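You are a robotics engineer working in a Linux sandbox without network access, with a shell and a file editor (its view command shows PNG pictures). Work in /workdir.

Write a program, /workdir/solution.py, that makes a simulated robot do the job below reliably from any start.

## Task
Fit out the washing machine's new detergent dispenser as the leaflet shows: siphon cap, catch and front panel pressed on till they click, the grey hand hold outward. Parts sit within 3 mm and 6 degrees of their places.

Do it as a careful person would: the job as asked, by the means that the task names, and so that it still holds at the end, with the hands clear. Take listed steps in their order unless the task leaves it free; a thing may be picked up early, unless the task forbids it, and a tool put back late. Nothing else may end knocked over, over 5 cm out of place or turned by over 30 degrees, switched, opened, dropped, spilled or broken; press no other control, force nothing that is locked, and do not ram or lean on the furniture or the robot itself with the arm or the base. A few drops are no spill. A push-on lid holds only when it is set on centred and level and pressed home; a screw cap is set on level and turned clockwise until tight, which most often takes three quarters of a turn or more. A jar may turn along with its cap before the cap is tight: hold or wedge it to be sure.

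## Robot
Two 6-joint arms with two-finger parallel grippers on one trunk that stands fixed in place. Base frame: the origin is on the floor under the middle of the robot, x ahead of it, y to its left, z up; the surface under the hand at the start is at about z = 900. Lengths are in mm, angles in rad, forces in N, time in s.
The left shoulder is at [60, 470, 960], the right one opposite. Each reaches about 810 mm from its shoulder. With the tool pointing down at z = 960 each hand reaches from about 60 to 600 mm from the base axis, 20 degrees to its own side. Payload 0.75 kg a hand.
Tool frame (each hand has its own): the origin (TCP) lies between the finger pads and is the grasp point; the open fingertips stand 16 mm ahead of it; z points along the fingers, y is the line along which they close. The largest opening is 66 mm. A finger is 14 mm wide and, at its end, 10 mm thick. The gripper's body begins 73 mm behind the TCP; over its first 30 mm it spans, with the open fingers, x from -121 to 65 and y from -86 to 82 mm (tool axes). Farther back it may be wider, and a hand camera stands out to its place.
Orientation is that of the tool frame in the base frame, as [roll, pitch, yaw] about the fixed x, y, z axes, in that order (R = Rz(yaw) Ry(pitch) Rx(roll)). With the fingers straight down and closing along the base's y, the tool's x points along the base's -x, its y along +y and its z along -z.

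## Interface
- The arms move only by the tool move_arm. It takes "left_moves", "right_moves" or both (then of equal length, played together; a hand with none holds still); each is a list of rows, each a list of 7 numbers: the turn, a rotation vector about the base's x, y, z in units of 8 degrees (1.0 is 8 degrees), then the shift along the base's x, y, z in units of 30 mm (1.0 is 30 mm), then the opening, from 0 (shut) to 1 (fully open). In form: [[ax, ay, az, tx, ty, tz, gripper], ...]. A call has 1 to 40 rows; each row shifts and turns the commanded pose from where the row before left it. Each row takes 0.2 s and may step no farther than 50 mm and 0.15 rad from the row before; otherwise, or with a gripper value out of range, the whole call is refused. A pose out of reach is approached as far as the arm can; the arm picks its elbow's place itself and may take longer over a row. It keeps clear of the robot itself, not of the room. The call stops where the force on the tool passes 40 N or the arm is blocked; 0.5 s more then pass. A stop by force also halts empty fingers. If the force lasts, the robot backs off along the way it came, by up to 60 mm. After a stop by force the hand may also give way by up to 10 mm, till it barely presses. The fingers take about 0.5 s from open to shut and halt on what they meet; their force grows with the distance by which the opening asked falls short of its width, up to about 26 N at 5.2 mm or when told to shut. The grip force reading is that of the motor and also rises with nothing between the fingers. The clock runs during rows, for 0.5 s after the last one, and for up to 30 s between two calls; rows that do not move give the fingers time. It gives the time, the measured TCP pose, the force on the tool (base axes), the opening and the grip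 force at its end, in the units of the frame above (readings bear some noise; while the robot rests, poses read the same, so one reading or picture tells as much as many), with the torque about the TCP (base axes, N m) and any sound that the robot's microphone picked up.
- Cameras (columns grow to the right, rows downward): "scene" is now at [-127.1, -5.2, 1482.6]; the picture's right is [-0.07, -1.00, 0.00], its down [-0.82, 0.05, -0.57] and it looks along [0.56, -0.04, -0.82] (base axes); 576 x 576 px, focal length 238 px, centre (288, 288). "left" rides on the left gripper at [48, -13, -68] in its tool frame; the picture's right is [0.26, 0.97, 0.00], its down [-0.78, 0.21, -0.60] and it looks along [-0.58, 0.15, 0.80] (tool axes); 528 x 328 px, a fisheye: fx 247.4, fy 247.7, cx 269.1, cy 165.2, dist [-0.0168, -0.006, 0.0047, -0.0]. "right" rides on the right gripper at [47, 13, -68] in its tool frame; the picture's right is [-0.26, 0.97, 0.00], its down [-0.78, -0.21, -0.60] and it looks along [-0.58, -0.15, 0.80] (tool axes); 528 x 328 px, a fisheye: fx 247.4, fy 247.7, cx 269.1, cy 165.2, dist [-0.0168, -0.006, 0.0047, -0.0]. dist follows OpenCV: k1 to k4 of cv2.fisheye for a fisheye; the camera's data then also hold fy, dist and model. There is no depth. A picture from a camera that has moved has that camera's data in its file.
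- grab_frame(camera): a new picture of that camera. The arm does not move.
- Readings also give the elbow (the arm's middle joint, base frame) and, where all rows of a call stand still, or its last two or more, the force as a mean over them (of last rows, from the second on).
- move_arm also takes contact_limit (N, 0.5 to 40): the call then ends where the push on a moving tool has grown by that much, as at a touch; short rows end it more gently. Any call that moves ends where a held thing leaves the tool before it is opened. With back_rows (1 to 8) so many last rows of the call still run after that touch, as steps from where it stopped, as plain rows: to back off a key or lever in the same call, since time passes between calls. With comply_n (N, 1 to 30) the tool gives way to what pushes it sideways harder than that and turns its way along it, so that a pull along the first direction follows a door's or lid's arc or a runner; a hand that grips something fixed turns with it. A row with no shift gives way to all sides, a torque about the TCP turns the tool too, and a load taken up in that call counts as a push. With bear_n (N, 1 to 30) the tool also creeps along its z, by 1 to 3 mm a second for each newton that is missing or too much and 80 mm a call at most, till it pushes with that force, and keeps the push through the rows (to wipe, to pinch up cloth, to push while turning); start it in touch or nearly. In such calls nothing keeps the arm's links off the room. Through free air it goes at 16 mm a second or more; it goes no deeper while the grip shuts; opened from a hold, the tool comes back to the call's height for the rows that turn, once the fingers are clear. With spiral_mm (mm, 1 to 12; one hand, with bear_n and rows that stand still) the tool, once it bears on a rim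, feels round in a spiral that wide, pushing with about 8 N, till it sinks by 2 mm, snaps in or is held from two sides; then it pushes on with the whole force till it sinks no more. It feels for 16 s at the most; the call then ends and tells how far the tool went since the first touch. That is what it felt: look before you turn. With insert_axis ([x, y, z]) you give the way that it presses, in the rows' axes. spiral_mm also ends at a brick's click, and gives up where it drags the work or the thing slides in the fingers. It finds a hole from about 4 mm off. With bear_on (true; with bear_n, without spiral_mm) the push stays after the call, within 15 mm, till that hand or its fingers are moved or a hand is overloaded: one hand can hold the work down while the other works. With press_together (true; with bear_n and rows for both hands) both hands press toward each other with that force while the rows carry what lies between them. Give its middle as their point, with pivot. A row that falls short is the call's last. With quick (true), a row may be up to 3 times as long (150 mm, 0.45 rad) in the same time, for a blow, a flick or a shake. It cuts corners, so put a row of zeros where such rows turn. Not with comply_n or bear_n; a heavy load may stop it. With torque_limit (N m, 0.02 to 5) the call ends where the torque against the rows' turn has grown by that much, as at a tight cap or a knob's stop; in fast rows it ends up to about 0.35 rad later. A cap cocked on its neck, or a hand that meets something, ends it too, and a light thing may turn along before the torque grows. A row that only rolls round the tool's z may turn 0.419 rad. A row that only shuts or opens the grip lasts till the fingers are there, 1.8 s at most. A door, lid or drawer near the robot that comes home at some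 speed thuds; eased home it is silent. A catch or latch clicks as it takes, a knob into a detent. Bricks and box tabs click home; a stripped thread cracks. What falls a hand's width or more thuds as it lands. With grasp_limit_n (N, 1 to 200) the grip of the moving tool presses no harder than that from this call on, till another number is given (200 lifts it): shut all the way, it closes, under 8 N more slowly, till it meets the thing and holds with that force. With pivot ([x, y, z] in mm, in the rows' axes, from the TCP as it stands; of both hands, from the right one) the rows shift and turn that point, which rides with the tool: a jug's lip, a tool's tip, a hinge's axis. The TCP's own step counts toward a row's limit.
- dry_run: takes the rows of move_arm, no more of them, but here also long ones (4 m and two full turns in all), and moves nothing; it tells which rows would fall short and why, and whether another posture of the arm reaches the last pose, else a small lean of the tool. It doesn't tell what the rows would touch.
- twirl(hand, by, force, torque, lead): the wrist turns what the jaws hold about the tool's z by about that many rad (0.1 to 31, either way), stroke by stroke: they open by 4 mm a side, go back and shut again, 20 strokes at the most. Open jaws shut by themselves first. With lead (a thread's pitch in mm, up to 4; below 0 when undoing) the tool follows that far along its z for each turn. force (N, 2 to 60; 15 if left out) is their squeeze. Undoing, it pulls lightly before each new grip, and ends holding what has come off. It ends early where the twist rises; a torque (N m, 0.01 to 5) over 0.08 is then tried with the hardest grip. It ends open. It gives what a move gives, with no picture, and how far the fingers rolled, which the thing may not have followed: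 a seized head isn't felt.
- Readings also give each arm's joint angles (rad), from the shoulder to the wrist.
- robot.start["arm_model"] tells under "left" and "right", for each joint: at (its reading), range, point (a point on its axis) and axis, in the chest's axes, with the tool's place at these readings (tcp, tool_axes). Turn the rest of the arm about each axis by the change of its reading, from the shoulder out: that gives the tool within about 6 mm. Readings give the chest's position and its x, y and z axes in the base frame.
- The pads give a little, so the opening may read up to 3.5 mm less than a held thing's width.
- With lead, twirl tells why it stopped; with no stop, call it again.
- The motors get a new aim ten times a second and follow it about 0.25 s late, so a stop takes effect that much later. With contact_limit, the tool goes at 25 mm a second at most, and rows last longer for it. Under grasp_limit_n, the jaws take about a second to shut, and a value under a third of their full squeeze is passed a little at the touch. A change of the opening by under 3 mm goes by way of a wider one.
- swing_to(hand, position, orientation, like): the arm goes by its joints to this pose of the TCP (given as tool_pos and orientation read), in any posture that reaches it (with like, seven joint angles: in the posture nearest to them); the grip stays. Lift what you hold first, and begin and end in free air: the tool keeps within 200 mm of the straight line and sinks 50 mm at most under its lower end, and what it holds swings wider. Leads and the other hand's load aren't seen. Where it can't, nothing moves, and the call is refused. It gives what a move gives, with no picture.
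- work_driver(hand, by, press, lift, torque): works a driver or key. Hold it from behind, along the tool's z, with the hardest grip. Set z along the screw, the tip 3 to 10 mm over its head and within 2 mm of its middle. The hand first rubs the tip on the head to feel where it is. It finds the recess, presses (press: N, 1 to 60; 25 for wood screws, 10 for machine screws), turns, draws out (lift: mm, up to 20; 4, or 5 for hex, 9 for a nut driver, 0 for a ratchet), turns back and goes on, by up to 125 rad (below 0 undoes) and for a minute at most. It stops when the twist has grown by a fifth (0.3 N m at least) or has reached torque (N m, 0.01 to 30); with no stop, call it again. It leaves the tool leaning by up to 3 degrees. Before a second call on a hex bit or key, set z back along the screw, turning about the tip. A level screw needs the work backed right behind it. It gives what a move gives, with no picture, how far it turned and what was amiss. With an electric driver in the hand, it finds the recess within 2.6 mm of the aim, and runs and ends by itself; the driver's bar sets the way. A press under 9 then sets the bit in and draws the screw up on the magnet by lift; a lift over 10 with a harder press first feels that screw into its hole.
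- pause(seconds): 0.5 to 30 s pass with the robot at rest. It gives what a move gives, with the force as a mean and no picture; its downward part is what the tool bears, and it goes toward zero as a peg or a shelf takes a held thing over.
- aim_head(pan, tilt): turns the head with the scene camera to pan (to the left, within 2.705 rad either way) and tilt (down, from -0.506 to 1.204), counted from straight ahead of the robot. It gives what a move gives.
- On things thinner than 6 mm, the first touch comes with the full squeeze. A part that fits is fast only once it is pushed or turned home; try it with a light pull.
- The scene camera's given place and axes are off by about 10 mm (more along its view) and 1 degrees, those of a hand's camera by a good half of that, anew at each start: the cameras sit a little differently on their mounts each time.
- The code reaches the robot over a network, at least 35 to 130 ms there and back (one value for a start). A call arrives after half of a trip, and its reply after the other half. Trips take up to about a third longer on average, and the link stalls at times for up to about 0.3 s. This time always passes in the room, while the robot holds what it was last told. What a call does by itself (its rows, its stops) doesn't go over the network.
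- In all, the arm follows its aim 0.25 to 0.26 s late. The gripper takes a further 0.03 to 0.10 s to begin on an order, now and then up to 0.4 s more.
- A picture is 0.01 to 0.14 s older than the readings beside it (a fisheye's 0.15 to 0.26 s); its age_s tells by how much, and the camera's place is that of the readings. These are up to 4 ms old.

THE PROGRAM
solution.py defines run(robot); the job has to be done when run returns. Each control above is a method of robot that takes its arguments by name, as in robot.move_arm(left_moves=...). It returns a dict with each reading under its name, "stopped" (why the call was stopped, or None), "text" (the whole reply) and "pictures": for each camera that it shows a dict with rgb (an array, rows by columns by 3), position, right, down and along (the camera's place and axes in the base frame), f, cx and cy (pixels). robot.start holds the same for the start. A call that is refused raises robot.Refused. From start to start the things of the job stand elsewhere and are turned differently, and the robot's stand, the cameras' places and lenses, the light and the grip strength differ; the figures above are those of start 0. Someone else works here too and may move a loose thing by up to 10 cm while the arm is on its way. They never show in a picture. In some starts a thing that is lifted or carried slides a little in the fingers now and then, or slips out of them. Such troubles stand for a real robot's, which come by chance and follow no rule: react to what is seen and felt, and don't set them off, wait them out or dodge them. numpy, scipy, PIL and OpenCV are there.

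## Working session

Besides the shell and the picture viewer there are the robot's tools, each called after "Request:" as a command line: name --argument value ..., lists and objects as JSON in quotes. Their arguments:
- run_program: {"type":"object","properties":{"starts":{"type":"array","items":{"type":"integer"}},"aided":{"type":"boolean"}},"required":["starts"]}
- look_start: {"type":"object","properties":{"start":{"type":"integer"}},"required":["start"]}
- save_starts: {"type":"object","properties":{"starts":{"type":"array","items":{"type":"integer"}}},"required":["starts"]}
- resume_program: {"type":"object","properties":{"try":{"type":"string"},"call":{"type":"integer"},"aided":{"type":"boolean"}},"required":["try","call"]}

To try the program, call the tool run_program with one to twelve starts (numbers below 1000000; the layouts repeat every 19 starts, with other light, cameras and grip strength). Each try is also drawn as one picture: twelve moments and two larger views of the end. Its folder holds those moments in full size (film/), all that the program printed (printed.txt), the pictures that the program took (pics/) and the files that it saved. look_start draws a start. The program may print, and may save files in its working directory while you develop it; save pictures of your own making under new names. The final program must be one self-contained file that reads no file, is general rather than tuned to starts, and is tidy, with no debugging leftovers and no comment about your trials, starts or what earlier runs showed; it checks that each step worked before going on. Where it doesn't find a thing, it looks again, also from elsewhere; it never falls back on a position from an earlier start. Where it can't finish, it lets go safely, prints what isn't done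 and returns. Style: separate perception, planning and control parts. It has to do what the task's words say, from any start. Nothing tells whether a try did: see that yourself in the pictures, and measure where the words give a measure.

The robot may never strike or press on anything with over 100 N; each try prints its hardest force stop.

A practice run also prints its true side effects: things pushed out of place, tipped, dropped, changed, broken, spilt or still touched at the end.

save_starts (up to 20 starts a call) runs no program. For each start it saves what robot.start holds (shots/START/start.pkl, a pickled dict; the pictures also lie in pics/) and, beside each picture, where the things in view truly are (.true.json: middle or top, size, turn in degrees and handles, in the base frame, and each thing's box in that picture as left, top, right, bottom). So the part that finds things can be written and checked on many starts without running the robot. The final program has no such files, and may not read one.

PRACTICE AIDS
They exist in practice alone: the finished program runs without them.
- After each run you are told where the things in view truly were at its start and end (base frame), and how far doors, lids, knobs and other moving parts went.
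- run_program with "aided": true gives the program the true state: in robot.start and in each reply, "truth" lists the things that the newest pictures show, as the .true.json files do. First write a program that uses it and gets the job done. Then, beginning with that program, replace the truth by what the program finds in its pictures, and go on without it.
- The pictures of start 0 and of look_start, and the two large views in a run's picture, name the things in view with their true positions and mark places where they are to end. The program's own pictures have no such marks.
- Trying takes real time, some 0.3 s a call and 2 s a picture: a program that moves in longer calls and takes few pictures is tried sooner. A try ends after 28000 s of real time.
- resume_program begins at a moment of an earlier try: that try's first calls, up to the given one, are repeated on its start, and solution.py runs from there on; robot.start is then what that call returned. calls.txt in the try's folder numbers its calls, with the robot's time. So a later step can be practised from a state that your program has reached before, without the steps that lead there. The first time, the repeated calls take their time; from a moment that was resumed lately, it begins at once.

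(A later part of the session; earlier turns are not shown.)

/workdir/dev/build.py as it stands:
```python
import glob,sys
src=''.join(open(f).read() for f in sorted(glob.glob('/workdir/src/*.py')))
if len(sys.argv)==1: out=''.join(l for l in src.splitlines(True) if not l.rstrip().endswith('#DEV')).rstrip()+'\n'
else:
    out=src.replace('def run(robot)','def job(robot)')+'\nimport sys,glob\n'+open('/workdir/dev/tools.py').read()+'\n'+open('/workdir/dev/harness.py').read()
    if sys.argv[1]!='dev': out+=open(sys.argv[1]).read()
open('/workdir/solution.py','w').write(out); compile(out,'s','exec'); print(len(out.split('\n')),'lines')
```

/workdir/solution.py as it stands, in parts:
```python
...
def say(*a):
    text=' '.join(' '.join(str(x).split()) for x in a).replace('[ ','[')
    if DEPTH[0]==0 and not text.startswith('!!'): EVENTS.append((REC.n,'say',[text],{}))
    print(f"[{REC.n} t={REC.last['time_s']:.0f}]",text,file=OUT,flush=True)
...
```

```bash
cd /workdir && python3 dev/build.py && cp solution.py old/final_047.py && cat src/j_skills.py && cat dev/tip.py
```

```text
2337 lines
# =============================================================================
# Control: looking
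# =============================================================================
class Eyes:
    """Takes the pictures, and moves arms and head for them."""

    def __init__(self, robot, world, arms):
        self.robot, self.world, self.arms = robot, world, arms
        self.overview, self.overview_is_new = None, False
        self.counter, self.wary = None, True

    def picture(self, camera):
        return self.world.develop(camera, self.robot.grab_frame(camera=camera)["pictures"][camera])

    def obstacles(self, hand):
        return Obstacles(self.world, self.counter, hand)

    def travel(self, hand, way):
        self.arms.travel(hand, way, CARRYING_PACE if self.world.held_by(hand) else FREE_PACE)

    def go(self, hand, joints):
        """Travel to true joint angles by a clear way."""
        way = find_way(self.obstacles(hand), joints_for(hand, self.world.tool(hand)), joints)
        if way is None:
            raise Setback(f"the {hand} hand found no clear way")
        self.travel(hand, way)

    def park(self, hand):
        goal = parked(hand, self.arms.joints(hand))
        if length(goal - self.arms.joints(hand)) > 0.15:
            self.go(hand, goal)

    def draw_back(self):
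        """Draw both arms straight back from where they start, and face the counter."""
        for hand in HANDS:
            self.world.develop(hand, self.robot.start["pictures"][hand])
        for hand in HANDS:
            joints = self.arms.joints(hand)
            self.arms.follow(hand, [drawn_in(hand, joints), parked(hand, joints)])
        self.world.feel(self.robot.aim_head(pan=0.0, tilt=0.85))

    def look_over(self):
        """Look for what is missing with the head's camera, and map the counter."""
        if self.counter is not None:
            for hand in HANDS:
                self.park(hand)
        world, self.overview, self.overview_is_new = self.world, self.picture("scene"), True
        for kind in KINDS:
            if kind in world.lost:
                world.find(self.overview, kind, world.lost[kind])
        self.map_counter()

    def map_counter(self):
        self.counter = Counter(self.world, self.overview, self.wary)

    def look(self, hand):
        """Take a picture with a hand and update every loose thing that it shows."""
        world, picture = self.world, self.picture(hand)
        for kind in KINDS:
            if kind in world.lost:
                world.find(picture, kind, world.lost[kind])
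            elif kind in world.things and not world.things[kind].parent and world.in_sight(picture, kind):
                world.locate(picture, kind)

    def confirm(self, hand, *kinds):
        """Look closely at things that should be about where they are believed to be."""
        world, picture = self.world, self.picture(hand)
        for kind in kinds:
            if not world.track(picture, kind):
                world.things[kind].seen = 0
                raise Setback(f"the {kind} is not where it was")

    def sees_in_dispenser(self, hand, kind):
        """Whether a part is about in its seat, as seen from here or else from further off."""
        world = self.world
        for rises in (None, (55, 70), (35, 50)):
            if rises:
                hand = self.face(apply(world.place(kind), kind.shape.balls[:, :3]), (170, 220), rises)
            if hand:
                picture, spot = self.picture(hand), world.locate if rises else world.track
                if spot(picture, DISPENSER) and world.track(picture, kind):
                    return True
        return False

    def face(self, points, distances, rises, margin=40):
        """Turn a hand's camera on these points and give that hand, if one can get there.
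        The nearer hand does it, unless it is full and the other can."""
        world = self.world
        near = min(HANDS, key=lambda hand: length(points.mean(0) - SHOULDER[hand]))
        first = OTHER[near] if world.held_by(near) else near
        for hand, make_room in ((first, False), (near, False), (near, True)):
            if make_room:
                self.park(OTHER[hand])
            way = find_view(world, self.obstacles(hand), points, distances, rises, margin)
            if way is not None:
                self.travel(hand, way)
                return hand
        return None

    def view(self, *aim, **options):
        hand = self.face(*aim, **options)
        if hand:
            self.look(hand)

    def survey(self):
        """Look closely at every thing that was not yet seen so where it now stands."""
        world = self.world
        rough = {kind: world.place(kind) for kind in world.things
                 if kind in KINDS and kind not in world.lost and world.is_unseen(kind)}
        for kind in rough:
            for rises in ((55, 65), (40, 75), (30, 45)):
                if world.is_unseen(kind):
                    self.view(apply(world.place(kind), kind.shape.balls[:, :3]), (200, 240, 280), rises)
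            if world.is_unseen(kind):
                world.forget(kind)
        if rough and self.overview_is_new:
            world.adjust_scene(self.overview, rough)
        self.overview_is_new = False
        self.map_counter()

    def sweep(self, y):
        """Look from high up at a strip of the counter."""
        xs = self.counter.edge + np.array([60, 260])
        self.view(np.array([(x, y + aside, COUNTER) for x in xs for aside in (-80, 80)]),
                  (300, 350), (55, 70), margin=70)

    def find_all(self):
        """See to it that the place of every thing is known; False if one can't be found."""
        sweeps = [functools.partial(self.sweep, y) for y in range(250, -800, -200)]
        for search in (self.look_over, self.look_over, *sweeps):
            if self.overview is not None:
                self.survey()
            if not self.world.lost:
                return True
            search()
        return False



_carry=Hands.carry_out; TIPPED=[]
def _tip(self,move):
    global LIMIT
    if move.kind is TOPPLED: LIMIT=REC.n+AFTER
    if move.kind is not PANEL or TIPPED: return _carry(self,move)
    TIPPED.append(1); W,A,E,h=self.world,self.arms,self.eyes,move.hand; LIMIT=REC.n+AFTER+40
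    E.park(OTHER[h]); E.go(h,overhead(h,W.place(PANEL)@move.grip,APPROACH)); A.open_to(h,66); E.confirm(h,PANEL)
    t=shifted(W.place(PANEL)@move.grip,19*Z); back=W.place(PANEL)[:3,0]
    A.settle(h,t,3,2); A.move(h,[shifted(t,52*back)],pace=5.0,free=False); A.open_to(h,65); A.rise(h,50); A.open_to(h,36)
    W.forget(PANEL); raise Setback('TEST: tipped over')
Hands.carry_out=_tip
```

```bash
cd /workdir && cat src/e_world.py
```

```text
# =============================================================================
# Perception: what is where
# =============================================================================
JOINT_ERROR = np.diag((np.array([1.2, 1.0, 1.0, 2.0, 1.5, 2.0]) * DEG) ** 2)
PLAY = spread(1.3, 0.45 * DEG)  # what the joints' errors leave unexplained, anew in each posture
VIEW_NOISE = spread(0.25, 0.15 * DEG)
WORK_AREA = ((230, 700), (-900, 420))
HELD_DOUBT = spread((0.7, 0.7, 1.0), 1.2 * DEG)  # at the pads, in the tool's axes
SLID_DOUBT = spread((3, 0.7, 5), np.array([1.2, 10, 1.2]) * DEG)
PIVOT = 8 * DEG
SEATED_DOUBT = spread(2, 3 * DEG)
PUSHED_DOUBT = spread((2.5, 2.5, 0), (0, 0, 1.5 * DEG))
TOUCHED_DOUBT = PUSHED_DOUBT / 8


def found_doubt(kind):
    """The doubt in the place of a thing that was just found or set down on the counter."""
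    aside = 5 + kind.shape.radius / 12
    return spread((aside, aside, 0.4), np.array([0.4, 0.4, 8]) * DEG)


def round_about(place, reach):
    """The area of the counter within reach of a place."""
    return tuple((middle - reach, middle + reach) for middle in place[:2, 3])


class Belief:
    """A joint Gaussian over small corrections, in named blocks of six numbers."""

    def __init__(self, names):
        self.block = {name: np.arange(6 * i, 6 * i + 6) for i, name in enumerate(names)}
        self.mean = np.zeros(6 * len(names))
        self.covariance = np.zeros((len(self.mean), len(self.mean)))

    def __getitem__(self, name):
        return self.mean[self.block[name]]

    def set(self, name, step):
        self.mean[self.block[name]] = step

    def fade(self, name, covariance, keep=0.0):
        """Keep only a share of what is known of a block and add new doubt."""
        block = self.block[name]
        self.mean[block] *= keep
        self.covariance[block] *= keep
        self.covariance[:, block] *= keep
        self.covariance[np.ix_(block, block)] += covariance

    def predict(self, function, names):
        """The pose that a function of these blocks gives, its covariance and its slopes."""
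        value, slopes = function(), np.zeros((6, len(self.mean)))
        for index in np.concatenate([self.block[name] for name in names]):
            self.mean[index] += 1e-5
            slopes[:, index] = step_between(value, function()) / 1e-5
            self.mean[index] -= 1e-5
        return value, slopes @ self.covariance @ slopes.T + VIEW_NOISE, slopes

    def learn(self, guess, prior, slopes, match):
        """Go by a match. After a poor one, which may be wrong, part of the doubt stays."""
        gain = self.covariance @ slopes.T @ np.linalg.inv(prior)
        trust = ramp(match.quality, 0.3, SURE_FIT)
        self.mean += gain @ step_between(guess, match.place)
        self.covariance -= trust * gain @ (prior - match.covariance) @ gain.T


@dataclass
class Thing:
    parent: object  # None for the counter, a hand's name, or the dispenser
    anchor: np.ndarray  # its pose in the parent's frame, before the belief's correction
    seen: int = 0  # close looks that agreed since it was last moved


class World:
    """The true poses of hands, cameras and things, learnt from readings and pictures."""

    def __init__(self, start):
        self.belief = Belief([(what, hand) for what in ("joints", "play", "mount") for hand in HANDS]
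                             + ["scene", STAND, *KINDS])
        self.things, self.reading, self.opening, self.mount = {}, {}, {}, {}
        self.lost = dict.fromkeys((DISPENSER, *PARTS), WORK_AREA)  # what to search for, and where
        self.met = set()  # what has been seen from close by
        self.guises = {}  # what a thing may turn out to be, once it may have fallen over
        self.wood = {camera: [] for camera in (*HANDS, "scene")}
        self.finger_looks = dict.fromkeys(HANDS, 0)
        self.scene, self.time = None, 0.0
        self.feel(start)
        for hand in HANDS:
            camera = Picture(hand, start["pictures"][hand]).read_pose
            self.mount[hand] = inverse(self.reading[hand]) @ camera
            self.belief.fade(("joints", hand), JOINT_ERROR)
            self.belief.fade(("play", hand), PLAY)
            self.belief.fade(("mount", hand),
                             turned_spread(spread((5, 5, 10), 0.5 * DEG), self.mount[hand]))

    # ---- Poses
    def true_tool(self, hand, reading):
        joints = joints_for(hand, reading)
        return nudged(tool_at(hand, joints + self.belief["joints", hand]), self.belief["play", hand])

    def reading_for(self, hand, tool):
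        """What the arm reads when its tool truly has this pose."""
        joints = joints_for(hand, nudged(tool, -self.belief["play", hand]))
        return tool_at(hand, joints - self.belief["joints", hand])

    def tool(self, hand):
        return self.true_tool(hand, self.reading[hand])

    def camera(self, name):
        if name == "scene":
            return nudged(self.scene, self.belief["scene"])
        return self.tool(name) @ nudged(self.mount[name], self.belief["mount", name])

    def local(self, kind):
        """A thing's pose in its parent's frame."""
        return nudged(self.things[kind].anchor, self.belief[kind])

    def place(self, kind):
        parent = self.things[kind].parent
        if parent is None:
            return self.local(kind)
        return (self.tool(parent) if parent in HANDS else self.place(parent)) @ self.local(kind)

    def _blocks(self, item):
        """The blocks of the belief that the pose of a camera or a thing depends on."""
        if item in HANDS:
            return [("joints", item), ("play", item), ("mount", item)]
        if item in self.things:
            return [item] + self._blocks(self.things[item].parent)
        return [] if item is None else [item]

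    # ---- Events
    def feel(self, reply):
        """Take in the readings of a reply."""
        self.time = reply["time_s"]
        for hand in HANDS:
            rotation = Rotation.from_euler("xyz", reply[f"{hand}_orientation"]).as_matrix()
            self._read(hand, pose(reply[f"{hand}_tool_pos"], rotation))
            self.opening[hand] = reply[f"{hand}_opening"]

    def _read(self, hand, reading):
        if hand in self.reading:
            step = step_between(self.reading[hand], reading)
            keep = np.exp(-(length(step[:3]) + 200 * length(step[3:])) / 120)
            self.belief.fade(("play", hand), (1 - keep ** 2) * PLAY, keep)
            self.belief.fade(("joints", hand), (1 - keep) * 0.002 * JOINT_ERROR, 1.0)
        self.reading[hand] = reading

    def put(self, kind, parent, anchor, doubt):
        """Start afresh with a thing; the doubt is given in the parent's axes."""
        self.things[kind] = Thing(parent, anchor)
        self.belief.fade(kind, doubt)

    def loosen(self, kind, doubt):
        self.belief.fade(kind, doubt, keep=1.0)

    def attach(self, kind, hand, grip):
        """The fingers have shut on a thing: it lies square between the pads."""
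        planned = inverse(grip)
        strayed = step_between(planned, inverse(self.tool(hand)) @ self.place(kind))
        self.put(kind, hand, nudged(planned, strayed * (1, 0, 1, 0, 1, 0)), HELD_DOUBT)

    def detach(self, kind, seat=None):
        """A thing was let go, on the counter or at a seat in the dispenser's frame."""
        if seat is None:
            place = self.place(kind)
            self.put(kind, None, on_counter(*place[:2, 3], yaw_of(place)), found_doubt(kind))
        else:
            self.put(kind, DISPENSER, seat, SEATED_DOUBT)
            self.loosen(DISPENSER, PUSHED_DOUBT)

    def forget(self, kind):
        """A thing is not where it was. It is kept in mind only for what sits in it."""
        self.lost[kind] = round_about(self.place(kind), 220) if kind in self.met else WORK_AREA
        if self.held_by(kind) is None:
            del self.things[kind]
        if kind is PANEL:
            self.guises = dict.fromkeys((PANEL, TOPPLED), (PANEL, TOPPLED))

    def stood_up(self):
        """The toppled panel was let go on its foot."""
        place = self.place(TOPPLED) @ inverse(STOOD_UP)
        del self.things[TOPPLED]
        self.put(PANEL, None, on_counter(*place[:2, 3], yaw_of(place)), found_doubt(PANEL))

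    def is_unseen(self, kind):
        """Whether a loose thing was not yet seen closely where it is believed to be."""
        return kind in self.things and not (self.things[kind].seen or self.things[kind].parent)

    def held_by(self, holder):
        return next((kind for kind, thing in self.things.items() if thing.parent == holder), None)

    # ---- Looking
    def develop(self, camera, data):
        """Make a picture ready for use."""
        picture = Picture(camera, data)
        if camera != "scene":
            self._read(camera, picture.read_pose @ inverse(self.mount[camera]))
        elif self.scene is None or length(step_between(self.scene, picture.read_pose)[3:]) > 0.01:
            self.scene = picture.read_pose
            self.belief.fade("scene", turned_spread(spread((8, 8, 15), DEG), self.scene))
        picture.balance(self._wood_tint(picture))
        if camera != "scene" and self.finger_looks[camera] < 3 and self.opening[camera] > 60:
            self._see_fingers(picture)
        return picture

    def _wood_tint(self, picture):
        """The wood is the warmest common tint among all that this camera saw of the counter."""
        spots = on_counter(*np.meshgrid(np.arange(380, 700, 12), np.arange(-800, 400, 12)), 0)
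        spots = apply(inverse(self.camera(picture.name)), spots[..., :3, 3].reshape(-1, 3))
        pixels = picture.project(spots)
        pixels = pixels[picture.shows(pixels) & (picture.read(picture.shade, pixels) > 0.5)]
        self.wood[picture.name].append(picture.read(picture.tint, pixels))
        tints = np.concatenate(self.wood[picture.name])
        tints = tints[np.abs(tints[:, 1]) < 0.2]
        if len(tints) < 50:
            return -WHITE_TINT
        return np.median(tints[tints[:, 0] < np.percentile(tints[:, 0], 15) + 0.08], axis=0)

    def _see_fingers(self, picture):
        """Learn how the camera sits on its hand from the outline of the fingers."""
        hand = picture.name
        guess, prior, slopes = self.belief.predict(
            lambda: inverse(nudged(self.mount[hand], self.belief["mount", hand])), [("mount", hand)])
        edges = finger_edges(self.opening[hand])
        match = match_shape(picture, lambda _: edges, "dark", guess, prior, effort=12)
        if match.quality > 0.65:
            self.belief.learn(guess, prior, slopes, match)
            self.finger_looks[hand] += 1

    def hidden(self, camera, eye, points, but, tool=None):
        """Which points the hands and all things but one hide from a camera at eye.
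        With tool, the camera's own hand is taken to stand there."""
        hidden = np.zeros(len(points), bool)
        for hand in HANDS:
            own = hand == camera
            to_tool = inverse(tool if own and tool is not None else self.tool(hand))
            holds = but in self.things and self.things[but].parent == hand
            hidden |= hand_hides(apply(to_tool, points), apply(to_tool, eye), self.opening[hand],
                                 0.6 if own else 1.0 if holds else 4.0, body=not own)
        for kind in self.things.keys() - {but}:
            ends = apply(inverse(self.place(kind)), np.vstack([eye, points]))
            hidden |= kind.shape.crosses(ends[1:], ends[0] + 0 * points, 0.5)
        return hidden

    def _edges(self, picture, kind, place):
        """The edges that a picture should show of a thing at a place before its camera."""
        camera = self.camera(picture.name)
        edges = kind.shape.edges_from(inverse(place)[:3, 3])
        points = apply(place, edges.point)
        apart = kind.shape.spacing * picture.focal[0] / length(points)
        stations = np.floor(np.cumsum(np.minimum(apart / 2.5, 1)))
        keep = (np.diff(stations, prepend=-1) > 0) & picture.shows(picture.project(points), -20)
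        edges, points = edges[keep], apply(camera, points[keep])
        return edges[~self.hidden(picture.name, camera[:3, 3], points, kind)]

    def _fit(self, picture, kind, guess, prior):
        return match_shape(picture, functools.partial(self._edges, picture, kind), kind.colour,
                           guess, prior)

    def _match(self, picture, kind):
        """Fit a thing near where it is believed to be; also gives what learn needs."""
        blocks = dict.fromkeys(self._blocks(picture.name) + self._blocks(kind))
        guess, prior, slopes = self.belief.predict(
            lambda: inverse(self.camera(picture.name)) @ self.place(kind), blocks)
        return guess, prior, slopes, self._fit(picture, kind, guess, prior)

    def follow_held(self, picture, kind):
        """See how a part lies in the fingers now; False if it isn't there. Each look starts
        from how it was gripped or last slid, as the same view again tells nothing new."""
        thing = self.things[kind]
        from_tool = inverse(self.camera(picture.name)) @ self.tool(thing.parent)

        def fit(doubt):
            prior = turned_spread(levered_spread(doubt, thing.anchor[:3, 3] - PAD), from_tool)
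            return self._fit(picture, kind, from_tool @ thing.anchor, prior)

        match = fit(HELD_DOUBT)
        if match.merit < 0.8 or match.surprise > 5:
            slid, middle = fit(SLID_DOUBT), kind.shape.bounds.mean(0)
            way = length(apply(slid.place, middle) - apply(match.place, middle))
            say('slid?', kind, round(match.merit, 2), round(slid.merit, 2), round(way, 1))  #DEV
            if slid.merit > max(match.merit + 0.03 + 0.006 * way, GOOD_FIT):
                match, thing.anchor = slid, inverse(from_tool) @ slid.place
        self.belief.set(kind, step_between(thing.anchor, inverse(from_tool) @ match.place))
        self.last=match  #DEV
        return match.merit > 0.7 * GOOD_FIT

    def has_pivoted(self, picture, kind):
        """Whether a held part is seen to have turned in the fingers; only then is that believed."""
        thing, before = self.things[kind], self.local(kind)
        kept = thing.anchor, self.belief[kind]
        seen = self.follow_held(picture, kind)
        say('pivot', kind, seen, round(self.last.merit, 2), step_between(before, self.local(kind)) * K6)  #DEV
        if seen and length(step_between(before, self.local(kind))[3:]) > PIVOT:
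            return True
        thing.anchor = kept[0]
        self.belief.set(kind, kept[1])
        return False

    def _hand_hold(self, picture, kind, match):
        """From -1 to 1, whether a thing's hand hold is on the side where a match has it."""
        camera = self.camera(picture.name)
        agrees = {PANEL: hand_hold_agrees, TOPPLED: toppled_hold_agrees}.get(kind)
        return 0 if agrees is None else agrees(picture, match.place, lambda points: self.hidden(
            picture.name, camera[:3, 3], apply(camera, points), kind))

    def in_sight(self, picture, kind):
        """Whether a picture should show most of a thing, and from close by."""
        camera = self.camera(picture.name)
        points = apply(self.place(kind), kind.shape.point[::len(kind.shape.point) // 40])
        seen = apply(inverse(camera), points)
        shown = picture.shows(picture.project(seen)) & (length(seen) < 250 + 2 * kind.shape.radius)
        return (shown & ~self.hidden(picture.name, camera[:3, 3], points, kind)).mean() > 0.5

    def track(self, picture, kind):
        """Correct the belief by a thing, if it is about where it is believed to be."""
        thing = self.things[kind]
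        if thing.parent in HANDS and kind is not DISPENSER:
            return self.follow_held(picture, kind)
        *prediction, match = self._match(picture, kind)
        found = match.merit > GOOD_FIT and match.count >= 15 and match.surprise < 28
        if found and not thing.parent and self._hand_hold(picture, kind, match) < -0.45:
            self.put(kind, None, self.place(kind) @ pose(rotation=about(Z, np.pi)), found_doubt(kind))
            return False
        if found:
            self.belief.learn(*prediction, match)
            if picture.name in HANDS:
                thing.seen += 1
                self.met.add(kind)
        return found

    def locate(self, picture, kind):
        """Track a thing, or search round its place if that fails or it was not yet seen closely."""
        thing = self.things[kind]
        if thing.parent is not None:
            return self.track(picture, kind)
        if thing.seen and self.track(picture, kind):
            return True
        return self.find(picture, kind, round_about(self.place(kind), 140))

    def find(self, picture, kind, area):
        """Search an area of the counter for a thing, wherever it was believed to be."""
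        from_base, guises = inverse(self.camera(picture.name)), self.guises.get(kind, (kind,))
        ignored = picture.share["dark"] > 0.5
        for other in self.things.keys() - {*guises, STAND}:
            if other.colour == kind.colour:
                ignored |= picture.cover(apply(from_base @ self.place(other), other.shape.outline), 2)
        top, found, best = 0, None, self._snapshot()
        heading = self.place(kind)[:3, 0] if kind in self.things and 180 not in kind.turns else 0 * X
        for guise in guises:
            places = likely_places(picture, from_base, guise, pose(guise.rest * Z), area, ignored)
            for place, flip in itertools.product(places, (0,) if 180 in kind.turns else (0, np.pi)):
                self.things = {other: self.things[other] for other in self.things if other not in guises}
                self.put(guise, None, place @ pose(rotation=about(Z, flip)), found_doubt(guise))
                self._stand_under(guise)
                rating = self._rating(picture, guise, ignored)
                if rating and guise is kind:
                    rating += 0.08 * self.place(kind)[:3, 0] @ heading
                if len(guises) > 1: say('guise', picture.name, guise, self.place(guise)[:2, 3], round(yaw_of(self.place(guise)) / DEG), round(rating, 2))  #DEV
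                if rating > top:
                    top, found, best = rating, guise, self._snapshot()
        self.things, self.belief.mean, self.belief.covariance = best
        if found:
            self.lost.pop(kind, None)
            self.track(picture, found)
            self._stand_under(found)
            if not self.in_sight(picture, found):  # a part of an outline may fit at many places
                self.things[found].seen = 0
        return found is kind

    def _rating(self, picture, kind, ignored):
        """How well a picture bears out that a thing is about where it was put; 0 if not at all."""
        match = self._match(picture, kind)[-1]
        if match.merit <= (0.2 if picture.name == "scene" else GOOD_FIT):
            return 0
        filling = picture.filling(apply(match.place, kind.shape.outline), kind.colour, ignored)
        return match.merit + filling + 0.3 * self._hand_hold(picture, kind, match)

    def adjust_scene(self, picture, rough):
        """Learn how the head's camera sits from things that it showed at rough places, now
        that they have been seen closely. One that seems to have been moved is left out."""
        shifts = {kind: (self.place(kind) - place)[:3, 3] for kind, place in rough.items()
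                  if kind in KINDS and kind in self.things and self.things[kind].seen}
        for kind, shift in shifts.items():
            if length(shift - np.median(list(shifts.values()), axis=0)) < 30:
                self.track(picture, kind)

    def _snapshot(self):
        return dict(self.things), self.belief.mean.copy(), self.belief.covariance.copy()

    def _stand_under(self, kind):
        """A flap that is upright on the counter is in its stand."""
        if kind is FLAP:
            place = self.place(FLAP)
            self.put(STAND, None, on_counter(*place[:2, 3], yaw_of(place)), found_doubt(STAND))
```

```bash
cd /workdir && (cat dev/tip.py; echo; echo "AFTER=1200; LIMIT=1300") > /tmp/tip.py && python3 dev/build.py /tmp/tip.py
```

```text
2494 lines
```

Request:
run_program --starts '[96,104]' --aided true

```text
start 96: the program ran to its end; ended at 794 s after 393 calls; force stops 0; side effects: none; picture: runs/047_start96/film.png
truly, at the start (base frame, mm): white detergent dispenser middle [417.0, 104.0, 925.0], turned -45.0 degrees; blue liquid flap middle [366.0, -316.0, 936.0], turned -99.0 degrees; purple softener cover middle [423.0, -107.0, 914.0], turned 11.0 degrees; blue siphon cap middle [461.0, -296.0, 926.0], turned -82.0 degrees; green release catch middle [428.0, -482.0, 911.0], turned 95.0 degrees; dispenser front panel middle [418.0, -173.0, 934.0], turned -87.0 degrees; leaflet middle [419.0, 564.0, 1033.0], turned -92.0 degrees; flap stand middle [366.0, -316.0, 911.0], turned -99.0 degrees; spare mop pad middle [615.0, 547.0, 905.0]; floor spray bottle trigger middle [632.0, 197.0, 1114.0], turned to -0.0 degrees (shut 0.0, open 20.0); oven mode dial middle [249.0, -360.0, 798.0], turned to 0.0 degrees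 (shut 0.0, open 270.0); floor spray bottle head middle [639.0, 167.0, 1036.0], turned -78.0 degrees; floor spray bottle middle [640.0, 160.0, 1003.0], turned -78.0 degrees; sponge middle [630.0, -370.0, 916.0]
truly, at the end (base frame, mm): white detergent dispenser middle [408.0, -126.0, 925.0], turned -77.0 degrees; blue liquid flap middle [375.0, -168.0, 934.0], turned -77.0 degrees; purple softener cover middle [413.0, -93.0, 948.0], turned 103.0 degrees; blue siphon cap middle [439.0, -202.0, 936.0], turned -99.0 degrees; green release catch middle [394.0, -475.0, 908.0], turned 19.0 degrees; dispenser front panel middle [309.0, -225.0, 934.0], turned -8.0 degrees; leaflet middle [419.0, 564.0, 1033.0], turned -92.0 degrees; flap stand middle [365.0, -318.0, 911.0], turned -99.0 degrees; oven mode dial middle [249.0, -360.0, 798.0], turned to 0.0 degrees (shut 0.0, open 270.0); oven temperature dial middle [249.0, -700.0, 798.0], turned to 0.0 degrees (shut 0.0, open 260.0)
truly, parts that move: floor spray bottle trigger turns from 0 (shut) to 20 (open) degrees: -0 at the start, -0 to -0 on the way, -0 at the end; oven mode dial turns from 0 (shut) to 270 (open) degrees: 0 at the start, 0 to 0 on the way, 0 at the end; oven temperature dial turns from 0 (shut) to 260 (open) degrees: 0 at the start, 0 to 0 on the way, 0 at the end; top drawer slides from 0 (shut) to 475 (open) mm: 0 at the start, 0 to 0 on the way, 0 at the end; second drawer slides from 0 (shut) to 475 (open) mm: 0 at the start, 0 to 0 on the way, 0 at the end; oven door turns from 0 (shut) to 88 (open) degrees: -0 at the start, -0 to -0 on the way, -0 at the end
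The right hand moves the cover.
The right hand moves the front panel.
Setback: TEST: tipped over.
The right hand moves the toppled front panel.
Setback: the toppled front panel has slipped out.
The right hand moves the toppled front panel.
Setback: the toppled front panel has slipped out.
The right hand moves the toppled front panel.
The left hand moves the dispenser.
The right hand fits the flap.
The right hand fits the siphon cap.
The right hand fits the cover.
Setback: the cover is not where it was.
The right hand fits the cover.
The right hand fits the catch.
Setback: the catch is not where it was.
The right hand fits the catch.
Setback: the catch is not where it was.
The right hand fits the catch.
Setback: the catch is not where it was.
The right hand fits the catch.
Setback: the catch is not where it was.
The right hand fits the catch.
Setback: the catch is not where it was.
The right hand fits the catch.
Setback: the catch is not where it was.
The right hand fits the catch.
Setback: the catch is not where it was.
The right hand fits the catch.
Setback: the catch is not where it was.
Not fitted: catch, front panel.
cpu 280

start 104: the program ran to its end; ended at 563 s after 322 calls; force stops 0; side effects: none; picture: runs/047_start104/film.png
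truly, at the start (base frame, mm): white detergent dispenser middle [453.0, 76.0, 925.0], turned -81.0 degrees; blue liquid flap middle [562.0, -444.0, 936.0], turned -99.0 degrees; purple softener cover middle [548.0, -126.0, 914.0], turned -94.0 degrees; blue siphon cap middle [537.0, -249.0, 926.0], turned 129.0 degrees; green release catch middle [385.0, -327.0, 911.0], turned -61.0 degrees; dispenser front panel middle [405.0, -149.0, 934.0], turned -32.0 degrees; floor spray bottle trigger middle [682.0, 97.0, 1114.0], turned to -0.0 degrees (shut 0.0, open 20.0); floor spray bottle head middle [689.0, 67.0, 1036.0], turned -78.0 degrees; leaflet middle [464.0, 449.0, 1033.0], turned -86.0 degrees; flap stand middle [562.0, -444.0, 911.0], turned -99.0 degrees; oven mode dial middle [299.0, -460.0, 798.0], turned to 0.0 degrees (shut 0.0, open 270.0); top drawer middle [556.0, -65.0, 772.0], slid to 0.0 (shut 0.0, open 475.0); floor spray bottle middle [690.0, 60.0, 1003.0], turned -78.0 degrees
truly, at the end (base frame, mm): white detergent dispenser middle [396.0, -162.0, 925.0], turned -90.0 degrees; blue liquid flap middle [355.0, -195.0, 934.0], turned -90.0 degrees; purple softener cover middle [409.0, -131.0, 948.0], turned -90.0 degrees; blue siphon cap middle [410.0, -243.0, 936.0], turned 156.0 degrees; green release catch middle [450.0, -250.0, 951.0], turned 90.0 degrees; dispenser front panel middle [396.0, -50.0, 940.0], turned -90.0 degrees; leaflet middle [464.0, 449.0, 1033.0], turned -86.0 degrees; oven mode dial middle [299.0, -460.0, 798.0], turned to 0.0 degrees (shut 0.0, open 270.0)
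truly, parts that move: floor spray bottle trigger turns from 0 (shut) to 20 (open) degrees: -0 at the start, -0 to -0 on the way, -0 at the end; oven mode dial turns from 0 (shut) to 270 (open) degrees: 0 at the start, 0 to 0 on the way, 0 at the end; top drawer slides from 0 (shut) to 475 (open) mm: 0 at the start, 0 to 0 on the way, 0 at the end; second drawer slides from 0 (shut) to 475 (open) mm: 0 at the start, 0 to 0 on the way, 0 at the end; oven temperature dial turns from 0 (shut) to 260 (open) degrees: 0 at the start, 0 to 0 on the way, 0 at the end; oven door turns from 0 (shut) to 88 (open) degrees: -0 at the start, -0 to -0 on the way, -0 at the end
The right hand moves the front panel.
Setback: TEST: tipped over.
The right hand moves the toppled front panel.
The right hand moves the cover.
The right hand moves the dispenser.
The right hand fits the flap.
The right hand fits the siphon cap.
The siphon cap is pressed again.
The right hand fits the cover.
The right hand fits the catch.
The catch is pressed again.
The right hand fits the front panel.
The front panel is pressed again.
All parts are fitted.
cpu 122
```

```bash
cd /workdir && cp old/final_047.py solution.py && ls runs | tail -3
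```

```text
046_start96
047_start104
047_start96
```

```bash
cd /workdir && cmp solution.py old/final_047.py && grep -n "MOVE\|SETBACK\|closed\|slid?" runs/047_start96/printed.txt | tail -70; cat dev/calls.py; cat dev/fp.py
```

```text
import pickle,numpy as np,sys
np.set_printoptions(suppress=True,precision=1,linewidth=200)
L=pickle.load(open(f'/workdir/runs/{sys.argv[1]}/log.pkl','rb'))
for rg in sys.argv[3:]:
  a,b=map(int,rg.split('-'))
  for i in range(a,b+1):
    n,k,r=L[i]
    if n=='move_arm':
        h='right' if 'right_moves' in k else 'left'
        rows=np.array(k[h+'_moves'])
        print(i,h[0],len(rows),'t',r['time_s'],rows[:,3:6].sum(0)*30,round(rows[-1,6],2),np.array(r[h+'_tool_pos']),np.array(r[h+'_contact_force']),r[h+'_opening'],r[h+'_gripper_force'],[l[:90] for l in r['text'].split('\n') if l.startswith(('heard','stopped'))])
    else: print(i,n,[(t['centre'],t.get('yaw'),t.get('tilt')) for t in r.get('truth',[]) if sys.argv[2] in t['name']])
  print()
"""fp.py RUN_startN pic ... : sheet of the program's own pictures"""
import sys,cv2,numpy as np,glob
ims=[]
for a in sys.argv[2:]:
    f=glob.glob(f'/workdir/runs/{sys.argv[1]}/pics/{int(a):03d}_*.png')[0]; im=cv2.imread(f)
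    im=cv2.resize(im,(528,328)) if im.shape[0]!=328 else im
    cv2.putText(im,a,(5,20),0,0.7,(0,0,255),2); ims.append(im)
while len(ims)%3: ims.append(0*ims[0])
cv2.imwrite('/workdir/view/p.png',np.vstack([np.hstack(ims[i:i+3]) for i in range(0,len(ims),3)]))
```

View /workdir/runs/047_start96/film.png

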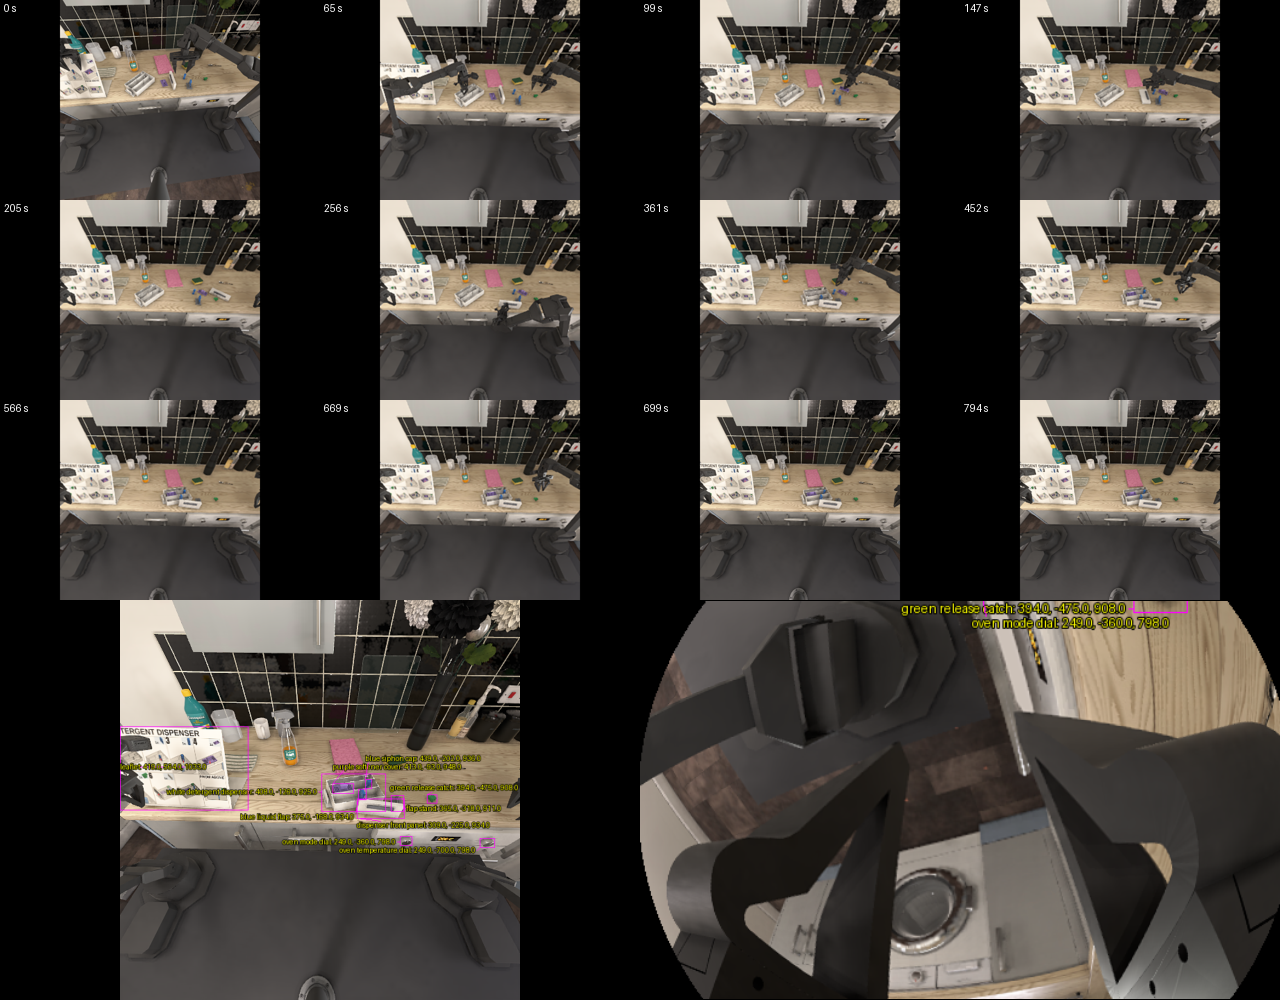

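```bash
cd /workdir && cmp solution.py old/final_047.py && echo same; grep -c "#DEV\|say(" solution.py; rm -rf old/src_047; cp -r src old/src_047
```

```text
same
0
```

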